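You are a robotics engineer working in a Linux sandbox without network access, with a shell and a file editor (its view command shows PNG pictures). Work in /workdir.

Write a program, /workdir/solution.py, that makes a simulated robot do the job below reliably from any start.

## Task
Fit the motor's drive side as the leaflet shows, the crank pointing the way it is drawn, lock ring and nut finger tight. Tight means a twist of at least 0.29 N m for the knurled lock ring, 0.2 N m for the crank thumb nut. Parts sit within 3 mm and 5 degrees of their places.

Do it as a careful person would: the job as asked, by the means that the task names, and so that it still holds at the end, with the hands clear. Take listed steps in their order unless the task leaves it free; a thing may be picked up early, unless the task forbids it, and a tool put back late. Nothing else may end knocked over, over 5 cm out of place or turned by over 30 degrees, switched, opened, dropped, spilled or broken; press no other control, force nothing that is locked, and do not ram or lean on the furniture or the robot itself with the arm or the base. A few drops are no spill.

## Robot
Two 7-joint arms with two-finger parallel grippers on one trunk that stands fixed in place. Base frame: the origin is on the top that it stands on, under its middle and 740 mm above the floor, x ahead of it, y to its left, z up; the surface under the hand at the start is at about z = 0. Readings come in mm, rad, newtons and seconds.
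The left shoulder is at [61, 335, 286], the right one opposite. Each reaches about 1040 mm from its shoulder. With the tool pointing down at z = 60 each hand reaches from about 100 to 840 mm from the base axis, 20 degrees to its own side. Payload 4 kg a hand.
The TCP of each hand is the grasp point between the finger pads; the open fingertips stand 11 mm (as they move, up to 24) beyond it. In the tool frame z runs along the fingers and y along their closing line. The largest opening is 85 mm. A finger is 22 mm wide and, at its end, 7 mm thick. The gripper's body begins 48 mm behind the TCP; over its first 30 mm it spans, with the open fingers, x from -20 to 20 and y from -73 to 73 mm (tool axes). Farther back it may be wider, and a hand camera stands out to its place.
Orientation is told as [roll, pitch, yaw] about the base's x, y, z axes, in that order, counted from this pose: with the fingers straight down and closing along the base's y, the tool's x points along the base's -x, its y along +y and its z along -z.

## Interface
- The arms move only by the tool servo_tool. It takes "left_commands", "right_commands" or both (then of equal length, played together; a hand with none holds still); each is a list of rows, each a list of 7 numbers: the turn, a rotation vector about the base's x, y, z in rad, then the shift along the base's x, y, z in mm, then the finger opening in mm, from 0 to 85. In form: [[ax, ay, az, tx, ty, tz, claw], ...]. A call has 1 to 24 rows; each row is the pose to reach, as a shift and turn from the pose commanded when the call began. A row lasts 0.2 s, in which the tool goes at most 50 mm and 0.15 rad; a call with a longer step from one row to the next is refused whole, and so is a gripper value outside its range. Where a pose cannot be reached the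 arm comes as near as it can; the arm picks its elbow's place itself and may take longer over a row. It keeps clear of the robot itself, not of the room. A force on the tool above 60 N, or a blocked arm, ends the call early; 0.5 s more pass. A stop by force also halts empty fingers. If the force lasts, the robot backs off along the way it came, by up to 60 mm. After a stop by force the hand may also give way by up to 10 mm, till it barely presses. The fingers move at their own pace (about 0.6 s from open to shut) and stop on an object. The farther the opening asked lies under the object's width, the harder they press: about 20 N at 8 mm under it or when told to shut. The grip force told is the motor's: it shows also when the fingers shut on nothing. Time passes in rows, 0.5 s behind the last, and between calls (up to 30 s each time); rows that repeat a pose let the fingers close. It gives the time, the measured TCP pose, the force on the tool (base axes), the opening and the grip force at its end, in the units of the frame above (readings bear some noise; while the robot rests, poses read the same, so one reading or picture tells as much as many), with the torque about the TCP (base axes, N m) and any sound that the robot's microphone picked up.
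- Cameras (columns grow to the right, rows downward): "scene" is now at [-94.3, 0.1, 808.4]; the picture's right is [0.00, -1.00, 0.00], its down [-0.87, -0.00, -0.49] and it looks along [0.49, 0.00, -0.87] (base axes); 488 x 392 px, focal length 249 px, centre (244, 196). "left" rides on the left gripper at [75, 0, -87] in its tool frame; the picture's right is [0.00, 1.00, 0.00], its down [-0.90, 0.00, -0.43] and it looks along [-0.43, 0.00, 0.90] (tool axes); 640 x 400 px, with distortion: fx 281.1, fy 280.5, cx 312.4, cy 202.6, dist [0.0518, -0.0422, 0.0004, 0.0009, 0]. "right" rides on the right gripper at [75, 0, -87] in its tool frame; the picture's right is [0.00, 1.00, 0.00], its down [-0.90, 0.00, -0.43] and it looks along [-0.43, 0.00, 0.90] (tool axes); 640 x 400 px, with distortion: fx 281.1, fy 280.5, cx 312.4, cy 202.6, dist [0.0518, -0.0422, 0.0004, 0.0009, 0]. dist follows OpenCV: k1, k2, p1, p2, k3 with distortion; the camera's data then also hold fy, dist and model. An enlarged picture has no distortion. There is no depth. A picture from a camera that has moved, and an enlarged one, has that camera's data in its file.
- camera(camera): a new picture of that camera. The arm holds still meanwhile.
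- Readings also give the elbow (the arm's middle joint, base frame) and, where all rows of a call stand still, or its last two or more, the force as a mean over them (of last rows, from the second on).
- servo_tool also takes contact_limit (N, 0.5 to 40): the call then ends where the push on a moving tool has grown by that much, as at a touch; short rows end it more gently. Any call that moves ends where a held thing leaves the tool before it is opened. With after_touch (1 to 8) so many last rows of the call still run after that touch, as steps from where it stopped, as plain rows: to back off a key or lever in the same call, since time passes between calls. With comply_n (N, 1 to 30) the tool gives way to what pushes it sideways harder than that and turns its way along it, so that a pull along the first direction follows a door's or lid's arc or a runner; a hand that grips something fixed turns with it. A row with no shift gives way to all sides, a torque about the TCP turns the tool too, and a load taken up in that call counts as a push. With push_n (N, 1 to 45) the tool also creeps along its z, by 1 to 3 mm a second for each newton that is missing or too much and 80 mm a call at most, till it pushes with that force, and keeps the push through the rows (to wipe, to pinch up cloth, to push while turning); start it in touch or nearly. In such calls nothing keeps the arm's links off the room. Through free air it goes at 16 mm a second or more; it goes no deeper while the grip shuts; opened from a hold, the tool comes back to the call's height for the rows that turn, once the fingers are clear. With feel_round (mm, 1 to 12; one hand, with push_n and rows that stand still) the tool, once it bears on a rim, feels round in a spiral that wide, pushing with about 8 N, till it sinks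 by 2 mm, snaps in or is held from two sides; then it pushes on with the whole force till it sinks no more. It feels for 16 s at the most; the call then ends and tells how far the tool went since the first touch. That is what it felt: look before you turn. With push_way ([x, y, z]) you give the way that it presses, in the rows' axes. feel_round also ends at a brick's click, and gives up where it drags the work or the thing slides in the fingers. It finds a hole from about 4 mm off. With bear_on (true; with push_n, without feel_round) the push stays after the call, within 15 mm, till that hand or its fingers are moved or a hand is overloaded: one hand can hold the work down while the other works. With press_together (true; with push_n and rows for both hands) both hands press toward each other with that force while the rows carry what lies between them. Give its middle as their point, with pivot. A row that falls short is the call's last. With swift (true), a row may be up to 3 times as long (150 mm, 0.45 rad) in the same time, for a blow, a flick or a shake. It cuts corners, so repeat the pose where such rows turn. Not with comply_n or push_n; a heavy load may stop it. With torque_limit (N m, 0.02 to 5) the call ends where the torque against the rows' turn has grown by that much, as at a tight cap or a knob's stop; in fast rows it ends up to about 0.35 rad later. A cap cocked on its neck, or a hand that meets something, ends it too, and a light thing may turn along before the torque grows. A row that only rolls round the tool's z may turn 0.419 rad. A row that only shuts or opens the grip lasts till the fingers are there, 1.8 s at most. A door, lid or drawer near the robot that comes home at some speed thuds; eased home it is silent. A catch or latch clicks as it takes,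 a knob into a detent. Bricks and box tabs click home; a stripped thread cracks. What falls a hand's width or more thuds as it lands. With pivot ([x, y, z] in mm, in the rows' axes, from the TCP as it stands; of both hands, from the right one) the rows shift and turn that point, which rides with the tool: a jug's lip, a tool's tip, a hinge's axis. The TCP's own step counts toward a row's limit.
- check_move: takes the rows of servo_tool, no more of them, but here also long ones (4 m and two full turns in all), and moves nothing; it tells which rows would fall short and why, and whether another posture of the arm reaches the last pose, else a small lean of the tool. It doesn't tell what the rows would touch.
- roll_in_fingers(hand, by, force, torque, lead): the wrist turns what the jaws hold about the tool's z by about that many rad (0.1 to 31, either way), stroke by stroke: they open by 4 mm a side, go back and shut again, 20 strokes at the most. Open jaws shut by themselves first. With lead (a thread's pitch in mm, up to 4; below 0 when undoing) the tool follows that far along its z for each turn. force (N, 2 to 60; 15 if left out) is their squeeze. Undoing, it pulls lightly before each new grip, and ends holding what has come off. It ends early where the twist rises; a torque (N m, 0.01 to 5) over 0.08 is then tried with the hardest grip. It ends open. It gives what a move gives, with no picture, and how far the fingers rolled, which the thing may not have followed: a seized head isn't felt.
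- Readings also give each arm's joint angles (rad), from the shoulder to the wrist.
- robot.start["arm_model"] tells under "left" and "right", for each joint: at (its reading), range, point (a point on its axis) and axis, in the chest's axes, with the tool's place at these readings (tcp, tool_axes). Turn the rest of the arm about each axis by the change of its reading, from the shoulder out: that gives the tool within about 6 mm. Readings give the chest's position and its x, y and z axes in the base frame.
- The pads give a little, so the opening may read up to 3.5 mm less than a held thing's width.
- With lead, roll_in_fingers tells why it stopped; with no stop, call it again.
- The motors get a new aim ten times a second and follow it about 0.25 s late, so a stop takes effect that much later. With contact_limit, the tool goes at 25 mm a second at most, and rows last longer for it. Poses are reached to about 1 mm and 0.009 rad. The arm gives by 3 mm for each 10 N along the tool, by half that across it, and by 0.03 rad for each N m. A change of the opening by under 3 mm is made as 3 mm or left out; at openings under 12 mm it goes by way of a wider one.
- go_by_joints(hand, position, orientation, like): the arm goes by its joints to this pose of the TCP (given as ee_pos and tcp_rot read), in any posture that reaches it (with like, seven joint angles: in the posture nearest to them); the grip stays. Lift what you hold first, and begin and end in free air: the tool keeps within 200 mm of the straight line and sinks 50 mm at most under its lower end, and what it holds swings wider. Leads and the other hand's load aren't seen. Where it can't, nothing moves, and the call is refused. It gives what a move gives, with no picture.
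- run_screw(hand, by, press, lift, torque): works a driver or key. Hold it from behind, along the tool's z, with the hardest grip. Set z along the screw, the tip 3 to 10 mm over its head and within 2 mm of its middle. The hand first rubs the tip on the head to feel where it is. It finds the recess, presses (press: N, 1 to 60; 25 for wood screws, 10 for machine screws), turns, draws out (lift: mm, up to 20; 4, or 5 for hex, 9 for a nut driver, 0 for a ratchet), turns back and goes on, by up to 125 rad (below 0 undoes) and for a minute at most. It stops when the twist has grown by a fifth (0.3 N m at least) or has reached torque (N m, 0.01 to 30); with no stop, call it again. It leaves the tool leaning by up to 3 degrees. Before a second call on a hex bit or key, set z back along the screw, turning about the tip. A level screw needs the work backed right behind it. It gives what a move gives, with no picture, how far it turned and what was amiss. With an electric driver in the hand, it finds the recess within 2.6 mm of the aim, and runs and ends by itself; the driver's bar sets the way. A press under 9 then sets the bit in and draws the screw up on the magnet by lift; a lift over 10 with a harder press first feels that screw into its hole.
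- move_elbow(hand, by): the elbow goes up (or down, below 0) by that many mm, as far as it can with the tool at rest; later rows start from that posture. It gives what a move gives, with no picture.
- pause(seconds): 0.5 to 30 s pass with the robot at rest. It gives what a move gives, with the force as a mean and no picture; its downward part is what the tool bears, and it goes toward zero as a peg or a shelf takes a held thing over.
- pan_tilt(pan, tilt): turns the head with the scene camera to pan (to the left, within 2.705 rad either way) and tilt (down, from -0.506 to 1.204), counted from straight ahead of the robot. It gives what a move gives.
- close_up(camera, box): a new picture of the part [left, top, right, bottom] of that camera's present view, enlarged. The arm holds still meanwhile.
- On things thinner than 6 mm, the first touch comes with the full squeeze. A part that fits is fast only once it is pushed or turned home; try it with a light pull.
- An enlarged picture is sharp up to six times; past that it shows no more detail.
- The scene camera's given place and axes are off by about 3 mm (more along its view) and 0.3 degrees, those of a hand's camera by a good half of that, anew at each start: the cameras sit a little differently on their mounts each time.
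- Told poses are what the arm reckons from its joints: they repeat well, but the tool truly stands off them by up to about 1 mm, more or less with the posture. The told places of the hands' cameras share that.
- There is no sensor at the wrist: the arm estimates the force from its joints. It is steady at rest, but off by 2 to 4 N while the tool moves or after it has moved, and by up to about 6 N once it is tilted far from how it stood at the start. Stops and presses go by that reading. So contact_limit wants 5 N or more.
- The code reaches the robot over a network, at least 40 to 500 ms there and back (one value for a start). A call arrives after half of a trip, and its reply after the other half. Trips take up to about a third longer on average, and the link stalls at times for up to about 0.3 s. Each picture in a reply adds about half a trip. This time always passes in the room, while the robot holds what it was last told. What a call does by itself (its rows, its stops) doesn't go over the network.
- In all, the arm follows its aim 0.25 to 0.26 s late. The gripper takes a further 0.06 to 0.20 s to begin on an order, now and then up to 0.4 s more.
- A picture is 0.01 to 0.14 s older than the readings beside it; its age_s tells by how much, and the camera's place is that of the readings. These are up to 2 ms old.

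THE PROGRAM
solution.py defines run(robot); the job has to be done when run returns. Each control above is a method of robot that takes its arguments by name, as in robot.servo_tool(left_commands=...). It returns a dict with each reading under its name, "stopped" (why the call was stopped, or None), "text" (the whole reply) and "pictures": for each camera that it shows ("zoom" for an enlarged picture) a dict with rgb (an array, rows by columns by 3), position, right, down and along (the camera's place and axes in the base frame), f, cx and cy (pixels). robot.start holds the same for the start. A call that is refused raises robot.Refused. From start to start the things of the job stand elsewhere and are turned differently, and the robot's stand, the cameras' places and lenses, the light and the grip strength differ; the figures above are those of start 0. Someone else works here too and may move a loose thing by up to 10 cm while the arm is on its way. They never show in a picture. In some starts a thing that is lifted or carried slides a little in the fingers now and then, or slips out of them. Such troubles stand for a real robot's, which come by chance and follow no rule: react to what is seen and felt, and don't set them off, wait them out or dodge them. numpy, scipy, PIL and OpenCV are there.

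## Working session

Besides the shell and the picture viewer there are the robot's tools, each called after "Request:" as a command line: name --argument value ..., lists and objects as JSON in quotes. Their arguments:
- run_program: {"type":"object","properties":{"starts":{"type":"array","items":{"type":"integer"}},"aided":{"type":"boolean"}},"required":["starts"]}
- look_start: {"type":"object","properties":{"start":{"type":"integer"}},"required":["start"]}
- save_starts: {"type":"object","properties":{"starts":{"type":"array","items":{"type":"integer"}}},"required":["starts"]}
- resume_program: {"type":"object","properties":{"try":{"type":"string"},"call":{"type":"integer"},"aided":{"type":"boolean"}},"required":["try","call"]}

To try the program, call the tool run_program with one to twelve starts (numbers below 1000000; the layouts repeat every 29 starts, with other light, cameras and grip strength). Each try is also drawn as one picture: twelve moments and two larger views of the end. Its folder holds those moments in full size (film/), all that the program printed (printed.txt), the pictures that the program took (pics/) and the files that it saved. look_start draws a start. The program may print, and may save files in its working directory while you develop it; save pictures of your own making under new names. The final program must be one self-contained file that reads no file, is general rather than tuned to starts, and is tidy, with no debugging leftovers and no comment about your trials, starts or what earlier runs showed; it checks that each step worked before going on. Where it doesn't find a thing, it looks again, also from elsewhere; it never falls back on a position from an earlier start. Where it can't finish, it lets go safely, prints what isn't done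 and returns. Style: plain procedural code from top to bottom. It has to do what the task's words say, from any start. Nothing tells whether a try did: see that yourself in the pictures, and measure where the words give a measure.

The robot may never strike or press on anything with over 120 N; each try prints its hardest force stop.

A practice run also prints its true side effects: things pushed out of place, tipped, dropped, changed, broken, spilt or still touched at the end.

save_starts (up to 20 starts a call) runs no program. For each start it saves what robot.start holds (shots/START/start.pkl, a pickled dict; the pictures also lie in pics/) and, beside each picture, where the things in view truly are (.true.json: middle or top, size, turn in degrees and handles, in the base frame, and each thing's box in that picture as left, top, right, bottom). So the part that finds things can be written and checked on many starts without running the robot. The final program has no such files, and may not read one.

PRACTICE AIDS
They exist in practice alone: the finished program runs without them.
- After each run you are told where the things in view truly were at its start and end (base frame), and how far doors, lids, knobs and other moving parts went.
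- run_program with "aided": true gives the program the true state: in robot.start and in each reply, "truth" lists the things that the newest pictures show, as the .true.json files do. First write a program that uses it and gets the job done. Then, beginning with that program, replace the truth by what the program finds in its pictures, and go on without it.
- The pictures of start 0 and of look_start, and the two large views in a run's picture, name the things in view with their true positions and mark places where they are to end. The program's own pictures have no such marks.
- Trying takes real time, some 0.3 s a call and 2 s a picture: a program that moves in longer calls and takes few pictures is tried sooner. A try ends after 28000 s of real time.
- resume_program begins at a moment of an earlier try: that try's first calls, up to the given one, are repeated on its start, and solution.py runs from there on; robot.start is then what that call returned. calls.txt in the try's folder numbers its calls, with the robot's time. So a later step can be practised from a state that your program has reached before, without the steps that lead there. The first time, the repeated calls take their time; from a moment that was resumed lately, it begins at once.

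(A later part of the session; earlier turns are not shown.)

View /workdir/runs/045_start24/film.png

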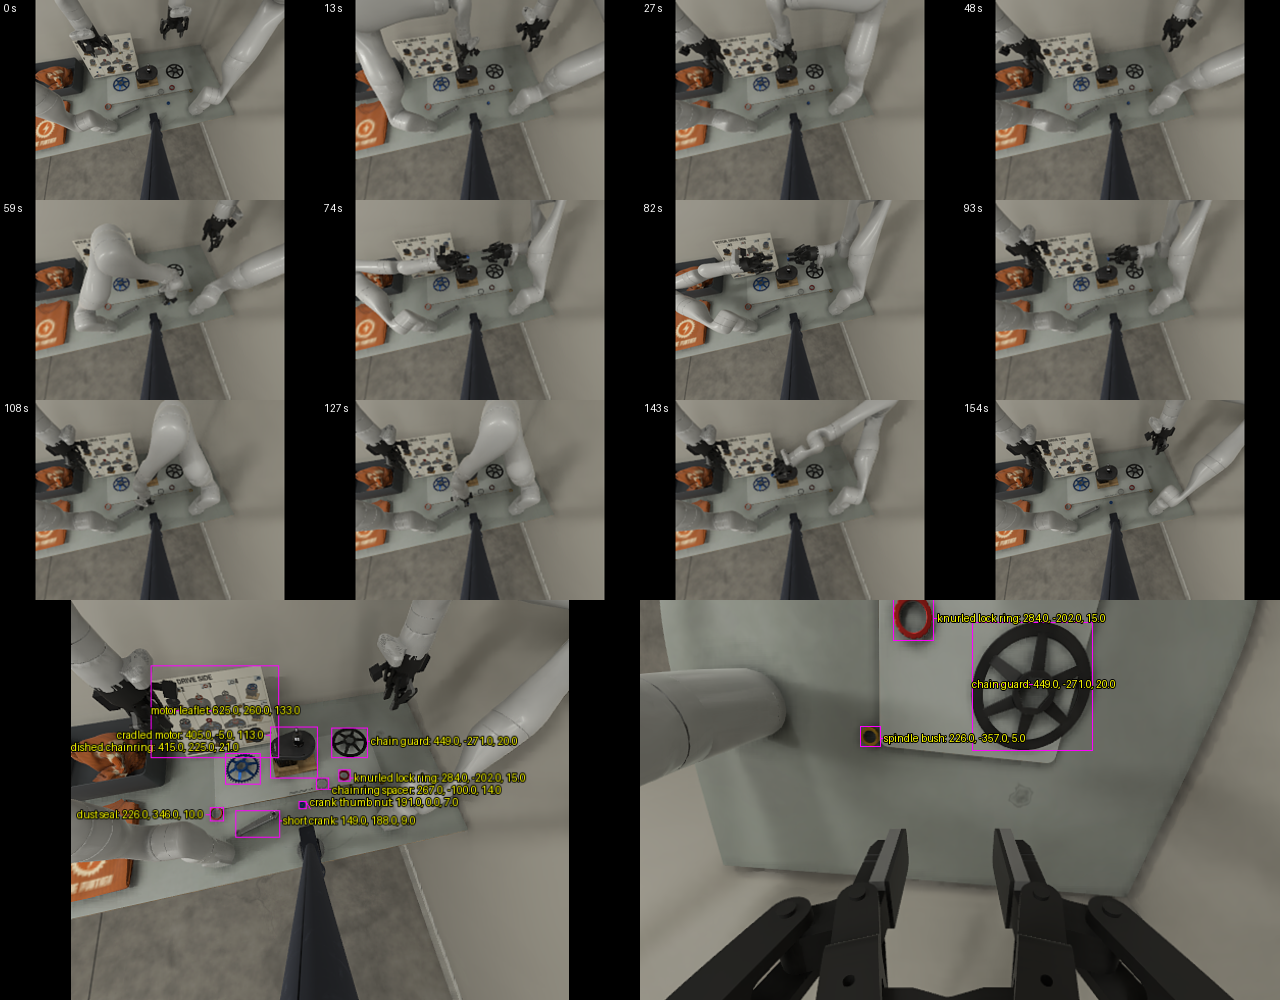

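```bash
cd /workdir && cat src/s1_base.py src/s0_parts.py src/s4_plan.py
```

```text
import cv2
import numpy as np
from scipy.spatial.transform import Rotation

HANDS = ("left", "right")
SIDE = {"left": 1, "right": -1}
OTHER = {"left": "right", "right": "left"}
DOWN = np.diag([-1.0, 1.0, -1.0, 1.0])
UPPER_ARM, FOREARM, WRIST = 421.0, 314.0, 310.0
FINGER_HALF = 11.0

now = {}


class Trouble(Exception):
    """A step that did not work."""


# ---------------------------------------------------------------- frames

def shift(x=0.0, y=0.0, z=0.0):
    frame = np.eye(4)
    frame[:3, 3] = x, y, z
    return frame


def turn(x=0.0, y=0.0, z=0.0):
    frame = np.eye(4)
    frame[:3, :3] = Rotation.from_rotvec([x, y, z]).as_matrix()
    return frame


def apply(frame, points):
    return np.asarray(points, float) @ frame[:3, :3].T + frame[:3, 3]


def turn_between(start, end):
    return Rotation.from_matrix(end[:3, :3] @ start[:3, :3].T).as_rotvec()


def swing_to(axis):
    """The shortest turn that takes the upright to this axis, as a rotation vector."""
    sine = np.hypot(axis[0], axis[1])
    return np.array([-axis[1], axis[0], 0.0]) * np.arctan2(sine, axis[2]) / max(sine, 1e-9)


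def tilt_of(frame):
    return np.arccos(np.clip(abs(frame[2, 2]), 0, 1))


def yaw_of(frame):
    level = turn(*-swing_to(frame[:3, 2])) @ frame
    return np.arctan2(level[1, 0], level[0, 0])


def gap(one, other):
    return np.linalg.norm(one[:3, 3] - other[:3, 3])


def angle_gap(one, other):
    return np.linalg.norm(turn_between(one, other))


def wrap(angle, period=2 * np.pi):
    return (angle + period / 2) % period - period / 2


# ---------------------------------------------------------------- the arms

def call(control, **arguments):
    try:
        reply = getattr(now["robot"], control)(**arguments)
    except now["robot"].Refused as refusal:
        raise Trouble("%s was refused: %s" % (control, refusal)) from None
    now.update(reply)
    return reply


def tool(hand):
    frame = shift(*now[hand + "_ee_pos"])
    frame[:3, :3] = Rotation.from_euler("xyz", now[hand + "_tcp_rot"]).as_matrix()
    return frame @ DOWN


def shoulder(hand):
    points = np.array(now["arm_model"][hand]["point"])
    return np.array([points[0, 0], points[0, 1], points[1, 2]]) + now["chest position"]


def tip_reach(opening):
    """How far the fingertips stand beyond the TCP."""
    return np.interp(opening, [10, 27, 40, 55, 70, 85], [24.2, 23.6, 22.4, 20.0, 16.1, 10.9])


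def to_polar(hand, pose):
    """Wrist radius and bearing about the shoulder, TCP height, wrist roll and the tool's lean."""
    out = apply(pose, [0, 0, -WRIST]) - shoulder(hand)
    bearing = np.arctan2(out[1], out[0])
    roll = wrap(yaw_of(pose @ DOWN) - bearing - np.pi)
    return np.array([np.hypot(out[0], out[1]), bearing, pose[2, 3], roll, *swing_to(-pose[:3, 2])[:2]])


def from_polar(hand, polar):
    radius, bearing, height, roll, lean_x, lean_y = polar
    pose = turn(lean_x, lean_y) @ turn(z=roll + bearing + np.pi) @ DOWN
    wrist = shoulder(hand)[:2] + radius * np.array([np.cos(bearing), np.sin(bearing)])
    pose[:3, 3] = *(wrist + WRIST * pose[:2, 2]), height
    return pose


def present_polar(hand):
    polar = to_polar(hand, tool(hand))
    by_joint = -SIDE[hand] * now[hand + "_joint angles"][6]
    polar[3] = by_joint + wrap(polar[3] - by_joint)
    return polar


def line(start, end, step=30.0):
    """Poses along the straight way between two poses, without the first."""
    way, spin = end[:3, 3] - start[:3, 3], turn_between(start, end)
    count = int(max(1, np.ceil(np.linalg.norm(way) / step), np.ceil(np.linalg.norm(spin) / 0.12)))
    poses = []
    for share in np.arange(1, count + 1) / count:
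        pose = turn(*spin * share) @ start
        pose[:3, 3] = start[:3, 3] + way * share
        poses.append(pose)
    return poses


def arc(hand, start, end, step=35.0):
    """Poses along a way round the shoulder, on which the wrist never winds past its stop."""
    marks = [from_polar(hand, start + (end - start) * share) for share in np.linspace(0, 1, 9)]
    length, spin = max(map(gap, marks, marks[1:])), max(map(angle_gap, marks, marks[1:]))
    count = int(max(1, np.ceil(8 * length / step), np.ceil(8 * spin / 0.13)))
    return [from_polar(hand, start + (end - start) * (k + 1) / count) for k in range(count)]


def rows_for(hand, poses):
    here, rows, last = tool(hand), [], np.zeros(3)
    for pose in poses:
        spin = turn_between(here, pose)
        last = spin if np.linalg.norm(spin - last) < np.pi else spin * (1 - 2 * np.pi / np.linalg.norm(spin))
        rows.append([*map(float, last), *map(float, pose[:3, 3] - here[:3, 3]), now["claw"][hand]])
    return rows


def in_reach(hand, poses):
    picks = np.unique(np.linspace(0, len(poses) - 1, 24).round().astype(int))
    try:
        reply = now["robot"].check_move(**{hand + "_commands": rows_for(hand, [poses[k] for k in picks])})
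    except now["robot"].Refused:
        return False
    note("check " + str([value for key, value in reply.items() if "fall short" in key])[:200]) if any("fall short" in key for key in reply) else 0
    return not any("fall short" in key for key in reply)


def servo(hand, poses, **options):
    """One call along these poses. Tells why it was stopped, if it was."""
    return call("servo_tool", **{hand + "_commands": rows_for(hand, poses)}, **options)["stopped"]


def wall_room(point):
    """How far a point lies from the wall at the bench's right end."""
    return SIDE_WALL - apply(np.linalg.inv(now["spindle"]), point)[0]


def follow(hand, poses):
    """Go along poses; near the wall in short stretches, between which an elbow that has wandered is raised."""
    first = True
    while poses:
        if wall_room(now[hand + "_elbow"]) < 190 and SIDE[hand] * elbow_aside(hand) > 20:
            call("move_elbow", hand=hand, by=60)
            note("elbow raised", elbow=now[hand + "_elbow"], aside=elbow_aside(hand))
        count = int(np.clip((wall_room(now[hand + "_elbow"]) - 100) / (30 if wall_room(shoulder(hand)) < 260 else 8), 4, 20))
        batch, poses = poses[:count], poses[count:]
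        stopped = servo(hand, batch if first else line(tool(hand), batch[0], 45.0)[:4] + batch[1:])
        if stopped:
            raise Trouble("the %s arm was stopped: %s" % (hand, stopped))
        if gap(tool(hand), batch[-1]) > 12:
            raise Trouble("the %s arm fell short" % hand)
        first = False


def move(hand, pose, step=30.0):
    follow(hand, line(tool(hand), pose, step))


def set_claw(hand, opening):
    now["claw"][hand] = float(opening)
    servo(hand, [tool(hand)])


def route(hand, pose, height):
    """Three legs of poses: up to a height, round to over a pose, and down to it."""
    start, end = present_polar(hand), to_polar(hand, pose)
    high_start, high_end = start.copy(), end.copy()
    high_start[2], high_end[2] = max(start[2], height), max(end[2], height)
    return [arc(hand, a, b) if np.abs(a - b).max() > 1e-6 else []
            for a, b in ((start, high_start), (high_start, high_end), (high_end, end))]


def upright_joints(hand, pose):
    """Joint angles near which the elbow stands straight over the line from shoulder to wrist."""
    radius, bearing, _, roll = to_polar(hand, pose)[:4]
    rise = apply(pose, [0, 0, -WRIST])[2] - shoulder(hand)[2]
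    span = np.hypot(radius, rise)
    bend = np.arccos(np.clip((span ** 2 - UPPER_ARM ** 2 - FOREARM ** 2) / (2 * UPPER_ARM * FOREARM), -1, 1))
    lift = np.arctan2(radius, rise) - np.arctan2(FOREARM * np.sin(bend), UPPER_ARM + FOREARM * np.cos(bend))
    return [-SIDE[hand] * bearing, lift, 0.0, bend, 0.0, np.pi - lift - bend, -SIDE[hand] * roll]


def elbow_aside(hand):
    bearing = to_polar(hand, tool(hand))[1]
    out = np.array(now[hand + "_elbow"]) - shoulder(hand)
    return out[1] * np.cos(bearing) - out[0] * np.sin(bearing)


def by_joints(hand, pose):
    try:
        call("go_by_joints", hand=hand, position=pose[:3, 3].tolist(),
             orientation=Rotation.from_matrix((pose @ DOWN)[:3, :3]).as_euler("xyz").tolist(),
             like=[float(angle) for angle in upright_joints(hand, pose)])
    except Trouble:
        call("move_elbow", hand=hand, by=100)


def raise_elbow(hand):
    """Bring an elbow that has wandered sideways back up, with the empty hand high."""
    if abs(elbow_aside(hand)) > (60 if wall_room(now[hand + "_elbow"]) > 170 else 15):
        by_joints(hand, tool(hand))



BOARD_TOP, PLATE_TOP, HEX_TOP, THREAD_TOP, SHAFT_TOP, SQUARE_TOP, STUD_TOP = 9.0, 127.0, 163.0, 177.0, 187.0, 202.4, 216.0
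LOOK_BACK, OVER_SPINDLE, LOWEST_OVER_STUD, SIDE_WALL = 120.0, 262.0, 170.0, 635.0
SPOKED = ("chainring", "guard")
FINDING_ORDER = ("chainring", "guard", "seal", "lock ring", "nut", "bush", "crank", "spacer")
THREADS = {"lock ring": {"pitch": 1.0, "twist": 0.29}, "nut": {"pitch": 1.25, "twist": 0.2}}

# The parts in the leaflet's order, in mm. seat: the underside's height when fitted; entry: where its close fit begins.
# face, tint: radius and colour of the top face; tilt: how far a ring may tip over an edge, 0 for parts that have a heading.
# width, opening: of the fingers in and before the grip; tips, grip top: the heights between which they may hold it.
PARTS = {
    "seal": {"seat": 127.5, "entry": HEX_TOP, "radius": 26.0, "height": 9.0, "face": 23.7, "tint": (0.67, -0.32), "tilt": 0.4,
             "width": 24.0, "opening": 64.0, "tips": 0.8, "grip top": 9.0},
    "spacer": {"seat": 136.0, "entry": HEX_TOP, "radius": 26.0, "height": 9.0, "face": 23.7, "tint": (0.0, 0.0), "tilt": 0.4,
               "width": 52.0, "opening": 64.0, "tips": 0.8, "grip top": 9.0},
    "chainring": {"seat": 131.5, "entry": HEX_TOP - 13, "radius": 75.0, "height": 23.0, "face": 24.5, "tint": (-0.74, 0.62), "tilt": 0.0,
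                  "width": 55.9, "opening": 66.0, "tips": 14.5, "grip top": 23.0},
    "guard": {"seat": 143.0, "entry": HEX_TOP - 12, "radius": 82.0, "height": 22.0, "face": 24.5, "tint": (0.0, 0.0), "tilt": 0.0,
              "width": 55.9, "opening": 66.0, "tips": 14.5, "grip top": 22.0},
    "lock ring": {"seat": 165.5, "entry": THREAD_TOP, "radius": 23.5, "height": 11.0, "face": 19.5, "tint": (1.45, -0.11), "tilt": 0.4,
                  "width": 46.4, "opening": 59.0, "tips": 1.5, "grip top": 11.0},
    "bush": {"seat": 177.5, "entry": SHAFT_TOP, "radius": 14.0, "height": 9.0, "face": 11.7, "tint": (0.27, -0.95), "tilt": 0.6,
             "width": 28.0, "opening": 41.0, "tips": 0.8, "grip top": 9.0},
    "crank": {"seat": 186.8, "entry": SQUARE_TOP, "radius": 17.5, "length": 152.0, "height": 18.0, "face": 13.0, "tint": (0.0, 0.0), "tilt": 0.0,
              "width": 25.5, "opening": 42.0, "tips": 1.0, "grip top": 16.0},
    "nut": {"seat": 205.0, "entry": STUD_TOP, "radius": 13.5, "height": 14.0, "face": 9.0, "tint": (-0.74, 0.62), "tilt": 0.8,
            "width": 27.6, "opening": 40.0, "tips": 3.0, "grip top": 14.0},
}

# ---------------------------------------------------------------- choosing a grip

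def hand_points(opening):
    """Points on the outside of the fingers, the gripper's body, the camera and the wrist, in the tool frame."""
    tip, gap = tip_reach(opening), opening / 2
    points = [(x, side * y, z) for side in (-1, 1) for x in (-FINGER_HALF, 0, FINGER_HALF)
              for y, z in ((gap, tip), (gap + 7, tip), (gap + 9, tip - 22), (gap + 22, tip - 42))]
    points += [(x, y, z) for x in (-20, 20) for y in (-73, -36, 0, 36, 73) for z in (-48, -78)]
    points += [(x, y, z) for x, z in ((55, -78), (95, -95), (105, -120), (85, -170)) for y in (-24, 24)]
    points += [(45 * np.cos(a), 45 * np.sin(a), z) for a in np.arange(8) * np.pi / 4 for z in (-95, -150, -230, -310)]
    return np.array(points)


def block(frame, half_x, half_y, radius, top):
    """An upright obstacle: a rectangle with a rounded margin, up to a height."""
    return frame[0, 3], frame[1, 3], yaw_of(frame), half_x, half_y, radius, top


def motor_blocks():
    spindle = now["spindle"]
    blocks = [block(spindle @ shift(-30), 95, 70, 0, 30), block(spindle @ shift(-35), 35, 0, 64, PLATE_TOP),
              block(spindle, 0, 0, 85 if "chainring" in now["fitted"] else 27, 166), block(spindle, 0, 0, 18, STUD_TOP)]
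    return blocks + [part_block("crank", spindle @ shift(z=PARTS["crank"]["seat"]))] * ("crank" in now["fitted"])


def room_blocks():
    """The leaflet, the wall, the head's post and the arms' feet."""
    return ([block(now["spindle"] @ shift(-295, 220), 230, 85, 0, 270), block(now["spindle"] @ shift(SIDE_WALL + 60), 100, 900, 0, 2000),
             block(shift(-30), 50, 10, 35, 900)] + [block(shift(*shoulder(hand)), 0, 0, 55, 350) for hand in HANDS])


def part_block(name, pose):
    part = PARTS[name]
    half = part.get("length", 0) / 2
    top = apply(pose, [[0, 0, part["height"]], [2 * half, 0, part["height"]]])[:, 2].max()
    return block(pose @ shift(half, 0, part["height"] / 2), half, 0, part["radius"], top + part["radius"] * tilt_of(pose))


def blocks_but(name):
    others = [part_block(other, pose) for other, pose in now["places"].items() if other != name]
    return motor_blocks() + room_blocks() + others


def distances(points, blocks):
    """From each point to each obstacle: beside it, and above it."""
    x, y, yaw, half_x, half_y, radius, top = np.array(blocks).T
    dx, dy = points[..., 0, None] - x, points[..., 1, None] - y
    along = np.abs(dx * np.cos(yaw) + dy * np.sin(yaw)) - half_x
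    across = np.abs(dy * np.cos(yaw) - dx * np.sin(yaw)) - half_y
    beside = np.hypot(np.maximum(along, 0), np.maximum(across, 0)) + np.minimum(np.maximum(along, across), 0)
    return beside - radius, points[..., 2, None] - top


def clearance(points, blocks):
    return np.maximum(*distances(points, blocks)).min()


def board_block():
    return block(now["spindle"] @ shift(-25, -30), 360, 135, 0, BOARD_TOP)


def ground(points):
    """The height of the bench or the board under points, with a margin round the board."""
    return np.where(distances(points, [board_block()])[0][..., 0] < 2.0, BOARD_TOP, 0.0)


def grip_spots(name):
    """Frames on a part's underside at which the fingers can take it, and what each costs."""
    if name == "crank":
        return [(shift(along) @ turn(z=yaw) @ turn(x=slant),
                 abs(along - 66) / 2 + 100 * abs(slant) + (0 if 55 < along < 90 and yaw == slant == 0 else 60))
                for along in (66, 80, 45, 105, 28, 125) for yaw in (0, np.pi) for slant in (0, -0.17, 0.17, -0.3, 0.3)]
    return [(turn(z=yaw), 0) for yaw in np.radians(np.arange(0, 360, 30 if name in SPOKED else 15))]


def grip_pose(name, pose, spot, lean):
    """The tool's pose for a grip that leans about the closing line, and how far the ground holds it up."""
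    part = PARTS[name]
    rise = part["grip top"] - part["tips"] - 1
    slope = max(abs(np.tan(lean)), 1e-6)
    far_side = min(rise / slope, 2 * FINGER_HALF / np.cos(lean) - rise * slope)
    aside = np.sign(lean) * (FINGER_HALF * np.cos(lean) - (far_side - rise * slope) / 2)
    grip = (pose @ spot @ shift(-aside, 0, part["tips"] + FINGER_HALF * abs(np.sin(lean))) @ turn(y=lean) @ DOWN
            @ shift(z=-tip_reach(part["width"])))
    tips = apply(grip, np.vstack([hand_points(part["width"])[:24], hand_points(part["opening"])[:24]]))
    raised = max(0.0, (ground(tips) + 0.8 - tips[:, 2]).max())
    return shift(z=raised) @ grip, raised


def strain(hand, pose):
    """A cost for how near a pose lies to the ends of the arm's reach or to the other arm; infinite beyond them."""
    span = np.linalg.norm(apply(pose, [0, 0, -WRIST]) - shoulder(hand))
    _, bearing, _, roll = to_polar(hand, pose)[:4]
    beside_other = np.linalg.norm(pose[:2, 3] - shoulder(OTHER[hand])[:2])
    elbow = shoulder(hand) + UPPER_ARM * np.sin(upright_joints(hand, pose)[1]) * np.array([np.cos(bearing), np.sin(bearing), 0])
    if not 250 < span < 720 or abs(roll) > 2.8 or abs(bearing) > 2.4 or beside_other < 170 or wall_room(elbow) < 135:
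        return np.inf
    return (max(0, 285 - span) / 2 + max(0, span - 450) / 20 + 25 * max(0, abs(roll) - 1.9) + abs(roll) + max(0, 190 - wall_room(elbow))
            + max(0, 260 - beside_other) / 2 + max(0, -SIDE[hand] * pose[1, 3] - 170) / 2 + 2 * angle_gap(tool(hand), pose))


def crowding(points, blocks):
    """A cost for how near the hand comes to obstacles; infinite if it meets one before the fingers' last stretch, made by feel."""
    fingers, rest = points[:24], points[24:]
    room = min(clearance(rest, blocks), 3 * (rest[:, 2] - ground(rest)).min())
    if room < 1:
        return np.inf
    room = min(room, clearance(fingers, blocks))
    return 12 * max(0, 9 - room) + 0.3 * max(0, 40 - room)


def swept_hand(opening):
    outline = hand_points(opening)
    return np.vstack([outline - [0, 0, back] for back in (0, 25, 60, LOOK_BACK)])


def grip_choices(name, pose):
    """Ways to take a part, as (cost, hand, tool pose)."""
    part = PARTS[name]
    blocks, outline = blocks_but(name), swept_hand(part["opening"])
    choices = []
    for spot, spot_cost in grip_spots(name):
        for lean in np.radians([0, -12, 12, -24, 24, -36, 36, -46, 46, -58, 58, -70, 70]):
            grip, raised = grip_pose(name, pose, spot, lean)
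            if tilt_of(grip) > 0.85 or raised > part["grip top"] - part["tips"] - 3:
                continue
            cost = max(spot_cost, 60 * (lean != 0)) + 25 * abs(lean) + 25 * tilt_of(grip) + 8 * raised + 30 * abs(grip[2, 1])
            cost += crowding(apply(grip, outline), blocks)
            for hand in HANDS if cost < np.inf else ():
                total = cost + max(strain(hand, grip), strain(hand, grip @ shift(z=-LOOK_BACK)))
                total += 40 * sum(hand == used and angle_gap(grip, failed) < 0.4 and gap(grip, failed) < 20
                                  for used, failed in now["failed grips"])
                choices.append((total, hand, grip))
    return choices


def outline_of(name, margin=0.0):
    """Points round a part, in its own frame."""
    part = PARTS[name]
    stations = np.linspace(0, part["length"], 5) if "length" in part else [0]
    return np.vstack([drum((x, 0), part["radius"] + margin, 0, part["height"]) for x in stations])


def way_to(hand, pose, then=()):
    """A way to a pose, as low as may be, that the arm can go and on which hand and load touch nothing; or None."""
    name, hold = now["held"][hand] or (None, None)
    outline = hand_points(max(now["claw"][hand], now[hand + "_opening"]))
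    outline = np.vstack([outline, apply(hold, outline_of(name))]) if name else outline
    blocks = blocks_but(name) + [block(np.eye(4), 2000, 2000, 0, BOARD_TOP)]
    least = min(clearance(apply(end, outline), blocks) for end in (tool(hand), pose))
    for height in (40, 70, 100, 140, 200, 270, 330, 400):
        up, over, down = route(hand, pose, height)
        ends = [clearance(apply(end, outline), blocks) for end in ((up or [tool(hand)])[-1], (over or [pose])[-1])]
        rooms = [clearance(apply(step, outline), blocks) for step in over]
        short = gap(tool(hand), pose) < 15 and angle_gap(tool(hand), pose) < 0.1
        sparing = height >= 200 or max(height, tool(hand)[2, 3], pose[2, 3]) < 70
        if short or min(rooms + ends) > (min(18, max(min(ends), 4) - 1) if sparing else 18):
            if all(clearance(apply(step, outline), blocks) > min(least, 3) - 2 for step in up + down):
                if in_reach(hand, up + over + down + [pose] + list(then)):
                    return up + over + down + [pose]
    return None


def first_way(choices, then=lambda pose: ()):
    """Go to the cheapest of these (cost, hand, pose) that a way leads to; tells which it was."""
    refused = []
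    for _, hand, pose in sorted((choice for choice in choices if choice[0] < np.inf), key=lambda choice: choice[0]):
        if len(refused) < 25 and not any(hand == used and angle_gap(pose, other) < 0.2 and gap(pose, other) < 30
                                         for used, other in refused):
            park(OTHER[hand])
            way = way_to(hand, pose, then(pose))
            if way:
                follow(hand, way)
                return hand, pose
            refused.append((hand, pose))
    note("no way", finite=sum(choice[0] < np.inf for choice in choices), refused=len(refused))
    raise Trouble("no way leads there")


def park(hand):
    """Bring an empty hand high up to its own side; next to the wall, far enough forward to keep the elbow off it."""
    y = SIDE[hand] * max(SIDE[hand] * now["spindle"][1, 3] + 340, 290)
    spots = [(330, y), (400, y)] if wall_room(shoulder(hand)) > 200 else [(480, y + 100)]
    poses = [shift(*spot, 380) @ turn(z=yaw * SIDE[hand] * np.pi / 2) @ DOWN for spot in spots for yaw in (1, -1)]
    if min(gap(tool(hand), pose) for pose in poses) < 15:
        return
    for pose in sorted(poses, key=lambda pose: pose[0, 3] + abs(to_polar(hand, pose)[3] - present_polar(hand)[3])):
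        way = way_to(hand, pose)
        if way:
            follow(hand, way)
            break
    else:
        servo(hand, line(tool(hand), shift(z=max(0, 380 - tool(hand)[2, 3])) @ tool(hand)))
        by_joints(hand, poses[0])
    raise_elbow(hand)
```

```bash
cd /workdir && cat src/s6_job.py
```

```text
# ---------------------------------------------------------------- taking and setting down

def feel_to(hand, pose, limit=7.0):
    """Go straight to a pose, but stop at a touch; tells how far short the tool stayed."""
    poses = line(tool(hand), pose, max(10.0, gap(tool(hand), pose) / 22)) + [pose]
    stopped = servo(hand, poses, contact_limit=limit)
    note("feel_to", short=gap(tool(hand), pose), stopped=(stopped or "")[:70], force=now[hand + "_ft_force"])
    return gap(tool(hand), pose)


def arrives(hand, pose):
    """Whether the tool gets to a pose by feel. It tries twice, since the arm's own motion can feel like a touch."""
    return any(feel_to(hand, pose) < 3.5 for _ in range(2))


def round_width(name):
    """The width of a part in the fingers while it is not squashed."""
    return 2 * PARTS[name]["radius"] if name == "seal" else PARTS[name]["width"]


def grips(hand, name):
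    return now[hand + "_grasp_force"] > 2.2 and now[hand + "_opening"] > PARTS[name]["width"] - 5


def still_held(hand):
    name = now["held"][hand][0]
    if not grips(hand, name):
        raise Trouble("the %s slipped out" % name)


def squeezed_seal(hand):
    """The seal gives in the grip; it springs round again once it is on the spindle."""
    return now["held"][hand][0] == "seal" and now[hand + "_opening"] < 48


def let_go(hand, opening, rise):
    set_claw(hand, opening)
    now["held"][hand] = None
    move(hand, shift(z=rise) @ tool(hand))


def hover(name, pose):
    """Bring a hand to where it can look at a part on its way to the best grip."""
    now["claw"] = {hand: PARTS[name]["opening"] for hand in HANDS}
    choices = [(cost, hand, grip @ shift(z=-LOOK_BACK)) for cost, hand, grip in grip_choices(name, pose)]
    hand, back = first_way(choices, lambda back: line(back, back @ shift(z=LOOK_BACK)))
    note("hover " + hand, back, best=min(c[0] for c in choices), lean=np.degrees(tilt_of(back)), elbow=elbow_aside(hand))
    return hand, back @ shift(z=LOOK_BACK)


def take(name):
    """Grip a part and lift it; tells with which hand."""
    hand, _ = hover(name, now["places"][name])
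    seen = sight(hand, name, now["places"][name], 25)
    for _ in range(3):
        planned = seen
        hand, grip = hover(name, planned)
        follow(hand, line(tool(hand), grip @ shift(z=-45)) + [grip @ shift(z=-45)])
        seen = sight(hand, name, planned, 10)
        if gap(seen, planned) < 4 and angle_gap(seen, planned) < 0.1:
            break
    grip = seen @ np.linalg.inv(planned) @ grip
    now["failed grips"].append((hand, grip))
    move(hand, grip @ shift(z=-25))
    if not arrives(hand, grip):
        raise Trouble("the fingers met something beside the %s" % name)
    hold = np.linalg.inv(tool(hand)) @ seen
    set_claw(hand, PARTS[name]["width"] - 11)
    note("shut", opening=now[hand + "_opening"], force=now[hand + "_grasp_force"])
    if not grips(hand, name) or now[hand + "_opening"] > round_width(name) + 4:
        set_claw(hand, PARTS[name]["opening"])
        raise Trouble("the fingers did not get the %s" % name)
    now["held"][hand] = name, hold
    now["failed grips"].pop()
    del now["places"][name]
    move(hand, shift(z=50 if fit_for_fitting(hand) else 20) @ tool(hand), 15)
    return hand


def check_hold(hand):
    """See how the part really sits in the fingers: they keep it centred, but it may slide or tip between them."""
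    still_held(hand)
    if squeezed_seal(hand):
        return
    name, hold = now["held"][hand]
    pads, inside = tool(hand) @ shift(z=18), shift(z=-18) @ hold
    model = placed(inside, SHAPES[name])
    picture = look(hand, apply(tool(hand) @ hold, outline_of(name, 8)))
    picture["screens"] = placed(now["spindle"], SHAPES["motor"])["solids"]
    kept = max((refine([picture], model, pose, [1, 1, 2.5, 0.01, 0.02, 0.02], prior=pads)
                for _, pose in slide(picture, model, [pads, shift(z=-4) @ pads], 3)), key=lambda fit: fit[1], default=(pads, 0))
    moved = match(picture, model, [shift(z=z) @ pads @ turn(y=pitch) for pitch in np.linspace(-0.3, 0.3, 13) for z in (0, -4, 4, 8)],
                  9, [3, 3, 3, 0.015, 0.04, 0.04])
    pose, share = moved if moved[1] > 1.1 * kept[1] else kept
    note("hold " + name, pose @ inside, share, name=name, kept=kept[1], moved=np.linalg.inv(pads) @ pose, pitch=np.degrees(tilt_of(np.linalg.inv(tool(hand)) @ pose @ inside)))
    if share < 0.3:
        raise Trouble("the %s is not to be seen in the fingers" % name)
    now["held"][hand] = name, np.linalg.inv(tool(hand)) @ pose @ inside


def fit_for_fitting(hand):
    name, hold = now["held"][hand]
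    if name == "crank" and not (hold[0, 0] < 0 and 52 < hold[0, 3] < 92):
        return False
    return tilt_of(hold) < (0.05 if name in THREADS else 0.15 if name == "crank" else 0.1)


def set_down(hand):
    """Lay the held part on a free spot from which it can be taken squarely; from a slight tilt it settles by itself."""
    name, hold = now["held"][hand]
    blocks, outline = blocks_but(name), swept_hand(PARTS[name]["opening"])
    lean = swing_to(-np.linalg.inv(hold)[:3, 2])
    posture = turn(*-lean * max(0.0, 1 - 0.6 / max(np.linalg.norm(lean), 0.6)))
    posture = shift(z=-apply(posture, outline_of(name))[:, 2].min()) @ posture
    choices = []
    for x in np.arange(130, 520, 30):
        for y in np.arange(-480, 500, 30):
            for yaw in np.arange(8) * np.pi / 4:
                place = shift(x, y) @ turn(z=yaw)
                foot = apply(place, outline_of(name, 16))[::2]
                if np.ptp(ground(foot)) > 0 or distances(foot, blocks)[0].min() < 8:
                    continue
                place[2, 3] = ground(foot)[0]
                pose, again = place @ posture @ np.linalg.inv(hold), grip_pose(name, place, grip_spots(name)[0][0], 0.0)[0]
                cost = strain(hand, pose) + min(strain(each, again) for each in HANDS) + gap(pose, tool(hand)) / 6
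                if cost < np.inf:
                    cost += crowding(apply(pose, outline), blocks) + crowding(apply(again, outline), blocks)
                    choices.append((cost + 10 * angle_gap(pose, tool(hand)), hand, shift(z=20) @ pose))
    _, above = first_way(choices, lambda above: line(above, shift(z=-20) @ above))
    note("set down", above, choices=len(choices))
    feel_to(hand, shift(z=-23) @ above, 6)
    pose = tool(hand) @ hold
    now["places"][name] = shift(*pose[:2, 3], ground(pose[:3, 3])) @ turn(z=0 if PARTS[name]["tilt"] else yaw_of(pose))
    let_go(hand, PARTS[name]["opening"], 50)


def turn_over(giver):
    """Pass the held part to the other hand, which takes it from the opposite side; tells which hand that is."""
    name, hold = now["held"][giver]
    taker, part = OTHER[giver], PARTS[name]
    offer = shift(330, now["spindle"][1, 3] / 2, 350) @ turn(x=-SIDE[giver] * np.pi / 2) @ turn(z=SIDE[giver] * np.pi / 2) @ DOWN
    first_way([(0, giver, offer)])
    beside = shift(np.sign(hold[0, 3] - 66) * 29) if name == "crank" else turn(z=SIDE[taker] * np.pi / 2)
    grip = tool(giver) @ shift(z=2 * hold[2, 3] - part["height"]) @ turn(x=np.pi) @ beside
    now["claw"][taker] = part["opening"] + 4
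    way = way_to(taker, grip @ shift(z=-80), [grip])
    if not way:
        raise Trouble("the %s hand cannot take the %s over" % (taker, name))
    follow(taker, way)
    note("offer", tool(giver), tool(taker), grip)
    if grips(giver, name) and arrives(taker, grip):
        set_claw(taker, part["width"] - 11)
    note("taken", opening=now[taker + "_opening"], force=now[taker + "_grasp_force"])
    leaver = giver if grips(taker, name) else taker
    if leaver == giver:
        now["held"][taker] = name, np.linalg.inv(tool(taker)) @ tool(giver) @ hold @ shift(z=part["height"]) @ turn(x=np.pi)
    set_claw(leaver, part["opening"] + 4)
    now["held"][leaver] = None
    move(leaver, tool(leaver) @ shift(z=-90), 15)
    if leaver == taker:
        raise Trouble("the %s hand did not get the %s" % (taker, name))
    return taker


# ---------------------------------------------------------------- fitting

def seat_of(hand, name):
    return now["spindle by"][hand] @ shift(z=PARTS[name]["seat"])


def present(hand):
    """Carry the held part to just over the stud; gives its pose there, turned to suit the spindle."""
    name, hold = now["held"][hand]
    turns = 1 if name == "crank" else 6 if name in SPOKED else 24
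    over = now["spindle by"][hand] @ shift(z=STUD_TOP + 12)
    goals = [over @ turn(z=2 * np.pi * k / turns) for k in range(turns)]
    choices = [(strain(hand, goal @ np.linalg.inv(hold)), hand, goal @ np.linalg.inv(hold)) for goal in goals]
    _, pose = first_way(choices, lambda pose: line(pose, shift(z=-70) @ pose))
    return pose @ hold


def spring_seal(hand, goal):
    """Ease the squeeze and pass the seal down over the stud bit by bit, so that it springs round slowly."""
    aim = shift(z=-goal[2, 3]) @ goal @ np.linalg.inv(now["held"][hand][1])
    set_claw(hand, PARTS["seal"]["width"] - 2)
    for depth in np.arange(1, 24, 2):
        feel_to(hand, shift(z=STUD_TOP - depth) @ aim)
        still_held(hand)
        if now[hand + "_opening"] > 50:
            return check_hold(hand)
    raise Trouble("the seal has not sprung round")


def lower(hand, goal):
    """Slide the held part down the spindle, as far as the stud lets the hand go, and feel about where it catches."""
    name, hold = now["held"][hand]
    part = PARTS[name]
    nudges = [shift()] + [shift(size * np.cos(way), size * np.sin(way)) @ turn(z=0 if part["tilt"] else 0.025 * np.cos(3 * way))
                          for size in (1.0, 2.0) for way in np.arange(6) * np.pi / 3]
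    nudge, rise, push = shift(), 0, 7
    while nudges and push < 30:
        aim = shift(z=-goal[2, 3]) @ goal @ nudge @ np.linalg.inv(hold)
        end = max(part["seat"] - 1, LOWEST_OVER_STUD - aim[2, 3])
        move(hand, shift(z=(tool(hand) @ hold)[2, 3] + rise) @ aim)
        feel_to(hand, shift(z=end) @ aim, push)
        check_hold(hand)
        hold, rise = now["held"][hand][1], 3
        pose = tool(hand) @ hold
        note("lowered", pose, end=end)
        if pose[2, 3] > part["entry"] - 2 or tilt_of(pose) > 0.09:
            nudge = nudges.pop(0)
        elif name in THREADS or pose[2, 3] < end + 3.5:
            return
        else:
            push += 8
    if not nudges:
        raise Trouble("the %s does not go onto the spindle" % name)


def roll(hand, name, by, twist, force=60):
    """Turn a threaded part in the fingers; tells how far they rolled and whether the wrist felt this twist."""
    reply = call("roll_in_fingers", hand=hand, by=float(by), force=force, torque=twist, lead=THREADS[name]["pitch"])
    note("roll", tool(hand), ask=twist, rolled=reply["fingers rolled"], stopped=reply["stopped"], yaw=_yaw(hand, name))
    now["held"][hand], now["claw"][hand] = None, PARTS[name]["opening"]
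    return reply["fingers rolled"], "rose to the torque" in (reply["stopped"] or "")


def screw_down(hand, name):
    """Run a threaded part down and tighten it well beyond what is asked, or else as far as the fingers can."""
    grip, hold = tool(hand), now["held"][hand][1]
    twist, per_mm = THREADS[name]["twist"], 2 * np.pi / THREADS[name]["pitch"]
    travel = max((grip @ hold)[2, 3] - PARTS[name]["seat"], 0) * per_mm
    total, stops = 0.0, 0
    for _ in range(14):
        rolled, felt = roll(hand, name, np.clip(travel - total + 4, 5, 31), twist + 0.2 * (total < travel + 14),
                            20 if total < travel - 3 else 60)
        total, stops = total + rolled, (stops + 1) * felt
        if stops == 2:
            return
        place = shift(*now["spindle by"][hand][:2, 3], grip[2, 3] - min(total, travel) / per_mm)
        feel_to(hand, place @ turn(z=yaw_of(tool(hand) @ DOWN)) @ DOWN)
    raise Trouble("the %s does not get tight" % name)


def look_on_spindle(name):
    """Bring an open hand over the spindle; gives the hand and its picture of where a part would be."""
    now["claw"] = dict.fromkeys(HANDS, 85.0)
    views = [(hand, now["spindle by"][hand] @ shift(z=OVER_SPINDLE + 10) @ spot @ DOWN)
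             for hand in HANDS for spot, cost in grip_spots(name) if cost == 0]
    hand, _ = first_way([(strain(hand, pose) + gap(pose, tool(hand)) / 10, hand, pose) for hand, pose in views])
    set_claw(hand, 85)
    spindle = now["spindle by"][hand]
    picture = look(hand, np.vstack([apply(spindle @ shift(z=z), outline_of(name, 6)) for z in (PARTS[name]["seat"], STUD_TOP - 10)]))
    picture["screens"] = placed(spindle, SHAPES["motor"])["solids"]
    return hand, picture


def hanging_poses(name):
    """How a part may hang on the spindle, in the spindle's frame."""
    part = PARTS[name]
    turns = postures(name)
    if name == "crank":
        turns = [turn(z=yaw) @ turn(y=droop) for yaw in np.radians(np.arange(-9, 10, 3)) for droop in (0, 0.07, 0.15, 0.25, 0.35, 0.5, 0.62)]
    elif part["tilt"]:
        turns = [np.eye(4)] + [turn(z=way) @ shift(0.6 * part["radius"] * tilt ** 2) @ turn(y=tilt) @ turn(z=-way)
                               for tilt in (0.15, 0.3, 0.45, 0.6, 0.75) for way in np.linspace(0, 2 * np.pi, int(40 * tilt), False)]
    return [shift(z=z + part["height"] / 2) @ each @ shift(z=-part["height"] / 2)
            for z in np.arange(part["seat"], STUD_TOP + 3, 6) for each in turns if z > part["entry"] - 16 or tilt_of(each) < 0.2]


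def pose_on_spindle(hand, name, picture):
    """The pose of a part on the spindle, or None if it is not there."""
    spin = 0.001 if PARTS[name]["tilt"] else 0.03
    pose, share = refine([picture], SHAPES[name], seat_of(hand, name), [0.5, 0.5, 2, 0.01, 0.06 if name == "crank" else 0.01, spin])
    poses = [now["spindle by"][hand] @ each for each in hanging_poses(name)]
    fits = [(pose, 1.25 * share)] + [refine([picture], SHAPES[name], each, [2, 2, 3, 0.08, 0.08, spin])
                                     for _, each in slide(picture, SHAPES[name], poses, 4)[:16]]
    fits = [fit for fit in fits if fit[0][2, 3] > PARTS[name]["seat"] - 5 and right_colour(picture, name, fit[0])]
    note("on spindle " + name, *max(fits, key=lambda fit: fit[1], default=(None, 0.0)), name=name, home=share)
    pose, share = max(fits, key=lambda fit: fit[1], default=(None, 0.0))
    return pose if share > 0.45 else None


def is_home(hand, name, pose):
    """The first three parts need only lie well down the hexagon: the guard presses them home."""
    seat = seat_of(hand, name)
    if name in ("seal", "spacer", "chainring"):
        return pose[2, 3] - seat[2, 3] < 12
    turned = 0 if PARTS[name]["tilt"] else abs(wrap(yaw_of(pose) - yaw_of(seat), 2 * np.pi if name == "crank" else np.pi / 3))
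    return pose[2, 3] - seat[2, 3] < 3 and tilt_of(pose) < (0.11 if name == "crank" else 0.07) and turned < 0.08


def take_again(hand, name, pose):
    """Grip a part that hangs on the spindle at the ends of the line about which it is tipped, and set it level.

    Gives its pose then, turned to suit the spindle.
    """
    part, spindle = PARTS[name], now["spindle by"][hand]
    width = round_width(name)
    middle, choices = shift(*apply(pose, middle_of(name))), []
    for spot in [spot for spot, cost in grip_spots(name) if cost == 0]:
        for upright in (0, 0.5, 1) if part["tilt"] else (0,):
            grip = (middle @ turn(*-upright * swing_to(pose[:3, 2])) @ np.linalg.inv(middle)
                    @ pose @ spot @ shift(z=part["tips"] + tip_reach(width)) @ DOWN)
            grip[2, 3] = max(grip[2, 3], LOWEST_OVER_STUD)
            choices.append((strain(hand, grip) + 500 * abs(pose[2, :3] @ spot[:3, 1]) + 10 * upright, hand, shift(z=80) @ grip))
    now["claw"][hand] = width + 16
    _, above = first_way(choices, lambda above: line(above, shift(z=-80) @ above))
    if not arrives(hand, shift(z=-80) @ above):
        raise Trouble("the fingers met something beside the %s" % name)
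    now["held"][hand] = name, np.linalg.inv(tool(hand)) @ pose
    set_claw(hand, width - 11)
    note("again", tool(hand), opening=now[hand + "_opening"], force=now[hand + "_grasp_force"])
    if abs(now[hand + "_opening"] - width) > 5:
        now["held"][hand] = None
        raise Trouble("the fingers did not get the %s" % name)
    check_hold(hand)
    hold = now["held"][hand][1]
    pose = tool(hand) @ hold
    period = 2 * np.pi if name == "crank" else np.pi / 3 if name in SPOKED else 0.01
    screwed_on = name in THREADS and tilt_of(pose) < 0.1
    goal = (shift(*spindle[:2, 3], pose[2, 3] if screwed_on else max(pose[2, 3], part["entry"] + 3))
            @ turn(z=yaw_of(pose) - wrap(yaw_of(pose) - yaw_of(spindle), period)))
    if not screwed_on:
        servo(hand, [step @ np.linalg.inv(hold) for step in line(pose, goal, 2.0) + [goal]][-24:], contact_limit=15)
        check_hold(hand)
    return goal


def put_on(hand, goal):
    """Lower the held part to its seat, screw it down if it has a thread, and let go."""
    name = now["held"][hand][0]
    if squeezed_seal(hand):
        spring_seal(hand, goal)
    lower(hand, goal)
    width = now[hand + "_opening"]
    if name in THREADS:
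        screw_down(hand, name)
    let_go(hand, width + 14, OVER_SPINDLE + 10 - tool(hand)[2, 3])


def fetch(name):
    """Get a loose part square and right way up into a hand, by way of a free spot if it lies awkwardly."""
    for _ in range(4):
        if name not in now["places"]:
            survey([name])
        if name not in now["places"]:
            raise Trouble("the %s is not to be seen" % name)
        hand = take(name)
        if fit_for_fitting(hand):
            check_hold(hand)
        if fit_for_fitting(hand):
            if not now["upside down"]:
                return hand
            hand = turn_over(hand)
        set_down(hand)
    raise Trouble("the %s does not sit square in the fingers" % name)


def get_clear(hand):
    """Lift the hand and lay down what it still holds: on a free spot, or else where it is."""
    if now["held"][hand] and not grips(hand, now["held"][hand][0]):
        now["held"][hand] = None
    if not now["held"][hand] and now[hand + "_grasp_force"] > 2.2:
        set_claw(hand, min(now[hand + "_opening"] + 14, 85))
    over_motor = np.linalg.norm(tool(hand)[:2, 3] - now["spindle"][:2, 3]) < 120
    above = shift(z=max(0.0, (OVER_SPINDLE + 10 if over_motor else 110) - tool(hand)[2, 3])) @ tool(hand)
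    if gap(above, tool(hand)) > 1 and feel_to(hand, above, 20) > 10:
        let_go(hand, min(now[hand + "_opening"] + 14, 85), above[2, 3] - tool(hand)[2, 3])
    if now["held"][hand]:
        try:
            set_down(hand)
        except Trouble:
            height = tool(hand)[2, 3]
            if now["held"][hand] and grips(hand, now["held"][hand][0]):
                feel_to(hand, shift(z=-height) @ tool(hand))
            let_go(hand, min(now[hand + "_opening"] + 14, 85), height - tool(hand)[2, 3])
    if abs(elbow_aside(hand)) > 140:
        park(hand)


def fit(name):
    """Put a part in its seat. After any trouble, look where it has got to and go on from there."""
    tight = name not in THREADS
    for _ in range(14):
        try:
            for hand in HANDS:
                get_clear(hand)
            pose = None
            if name not in now["places"]:
                hand, picture = look_on_spindle(name)
                pose = pose_on_spindle(hand, name, picture)
            if pose is None:
                hand = fetch(name)
                goal = present(hand)
                check_hold(hand)
            elif tight and is_home(hand, name, pose):
                return
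            else:
                goal = take_again(hand, name, pose)
            put_on(hand, goal)
            tight = True
        except Trouble as trouble:
            note("TROUBLE %s" % trouble)
            print("Trying again, as", trouble)
    raise Trouble("the %s is not in its seat" % name)


def crank_turn():
    """How far the crank under the nut is turned from the way it should point; gives the hand that looked, too."""
    hand, picture = look_on_spindle("crank")
    picture["screens"] += placed(seat_of(hand, "nut"), SHAPES["nut"])["solids"]
    fits = [refine([picture], SHAPES["crank"], seat_of(hand, "crank") @ turn(z=yaw), [0.3, 0.3, 1, 0.005, 0.005, 0.02])
            for yaw in np.radians(np.arange(-5, 5.1, 0.7))]
    pose, share = max(fits, key=lambda fit: fit[1])
    note("crank turn", pose, share, name="crank")
    if share < 0.3:
        raise Trouble("the crank is not to be seen under the nut")
    return hand, wrap(yaw_of(pose) - yaw_of(seat_of(hand, "crank")))


def reach_down(hand, grips, opening):
    """Bring the open fingers down to one of these poses on the motor."""
    now["claw"][hand] = opening
    _, above = first_way([(strain(hand, grip), hand, shift(z=45) @ grip) for grip in grips])
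    if not arrives(hand, shift(z=-45) @ above):
        raise Trouble("the fingers met something on the motor")


def centre_crank():
    """The nut drags the crank to the end of its play: push it back to the middle, and try the nut's twist again."""
    for count in range(4):
        hand, turned = crank_turn()
        if abs(turned) < (0.024 if count else 0.014):
            return
        if count == 3:
            raise Trouble("the crank stays %.1f degrees off" % np.degrees(turned))
        middle = seat_of(hand, "crank") @ turn(z=-np.sign(turned) * 0.008 * (count + 1))
        reach_down(hand, [middle @ shift(110, 0, 3 + tip_reach(24)) @ turn(z=yaw) @ DOWN for yaw in (0, np.pi)], 50.0)
        set_claw(hand, 12)
        let_go(hand, 50, 55)
        nut = PARTS["nut"]
        reach_down(hand, [seat_of(hand, "nut") @ spot @ shift(z=nut["tips"] + tip_reach(nut["width"])) @ DOWN
                          for spot, _ in grip_spots("nut")], nut["opening"])
        now["held"][hand] = held = "nut", np.linalg.inv(tool(hand)) @ seat_of(hand, "nut")
        if not roll(hand, "nut", 3, THREADS["nut"]["twist"])[1]:
            now["held"][hand] = held
            screw_down(hand, "nut")
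        note("nut", seat_of(hand, "nut"), name="nut")
        let_go(hand, nut["opening"], 45)


def insist(step, *arguments):
    """Do a step, and after trouble get the hands clear and do it again."""
    for _ in range(2):
        try:
            return step(*arguments)
        except Trouble as trouble:
            note("TROUBLE %s" % trouble)
            print("Trying again, as", trouble)
            for hand in HANDS:
                get_clear(hand)
    return step(*arguments)


def run(robot):
    now.update(robot.start, robot=robot, lenses=dict(robot.start["pictures"]), fitted=[], places={})
    now.update({"claw": dict.fromkeys(HANDS, 85.0), "held": dict.fromkeys(HANDS), "failed grips": [], "empty places": [],
                "start tools": {hand: tool(hand) for hand in HANDS}, "spindle by": {},
                "camera error": {camera: np.zeros(3) for camera in now["lenses"]}})
    try:
        find_motor()
        for hand in HANDS:
            raise_elbow(hand)
        for hand in HANDS:
            insist(calibrate, hand)
        insist(survey, PARTS)
        for name in PARTS:
            fit(name)
            now["fitted"].append(name)
        insist(centre_crank)
        print("The drive side is fitted and tight.")
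    except Trouble as trouble:
        note("GAVE UP %s" % trouble)
        left = [name for name in PARTS if name not in now["fitted"]]
        print("Stopped, as %s. Not done: %s." % (trouble, ", ".join(left) or "the last check of crank and nut"))
    for hand in HANDS if "spindle" in now else ():
        try:
            get_clear(hand)
            park(hand)
        except Trouble as trouble:
            print("The %s hand is not out of the way, as %s." % (hand, trouble))
```

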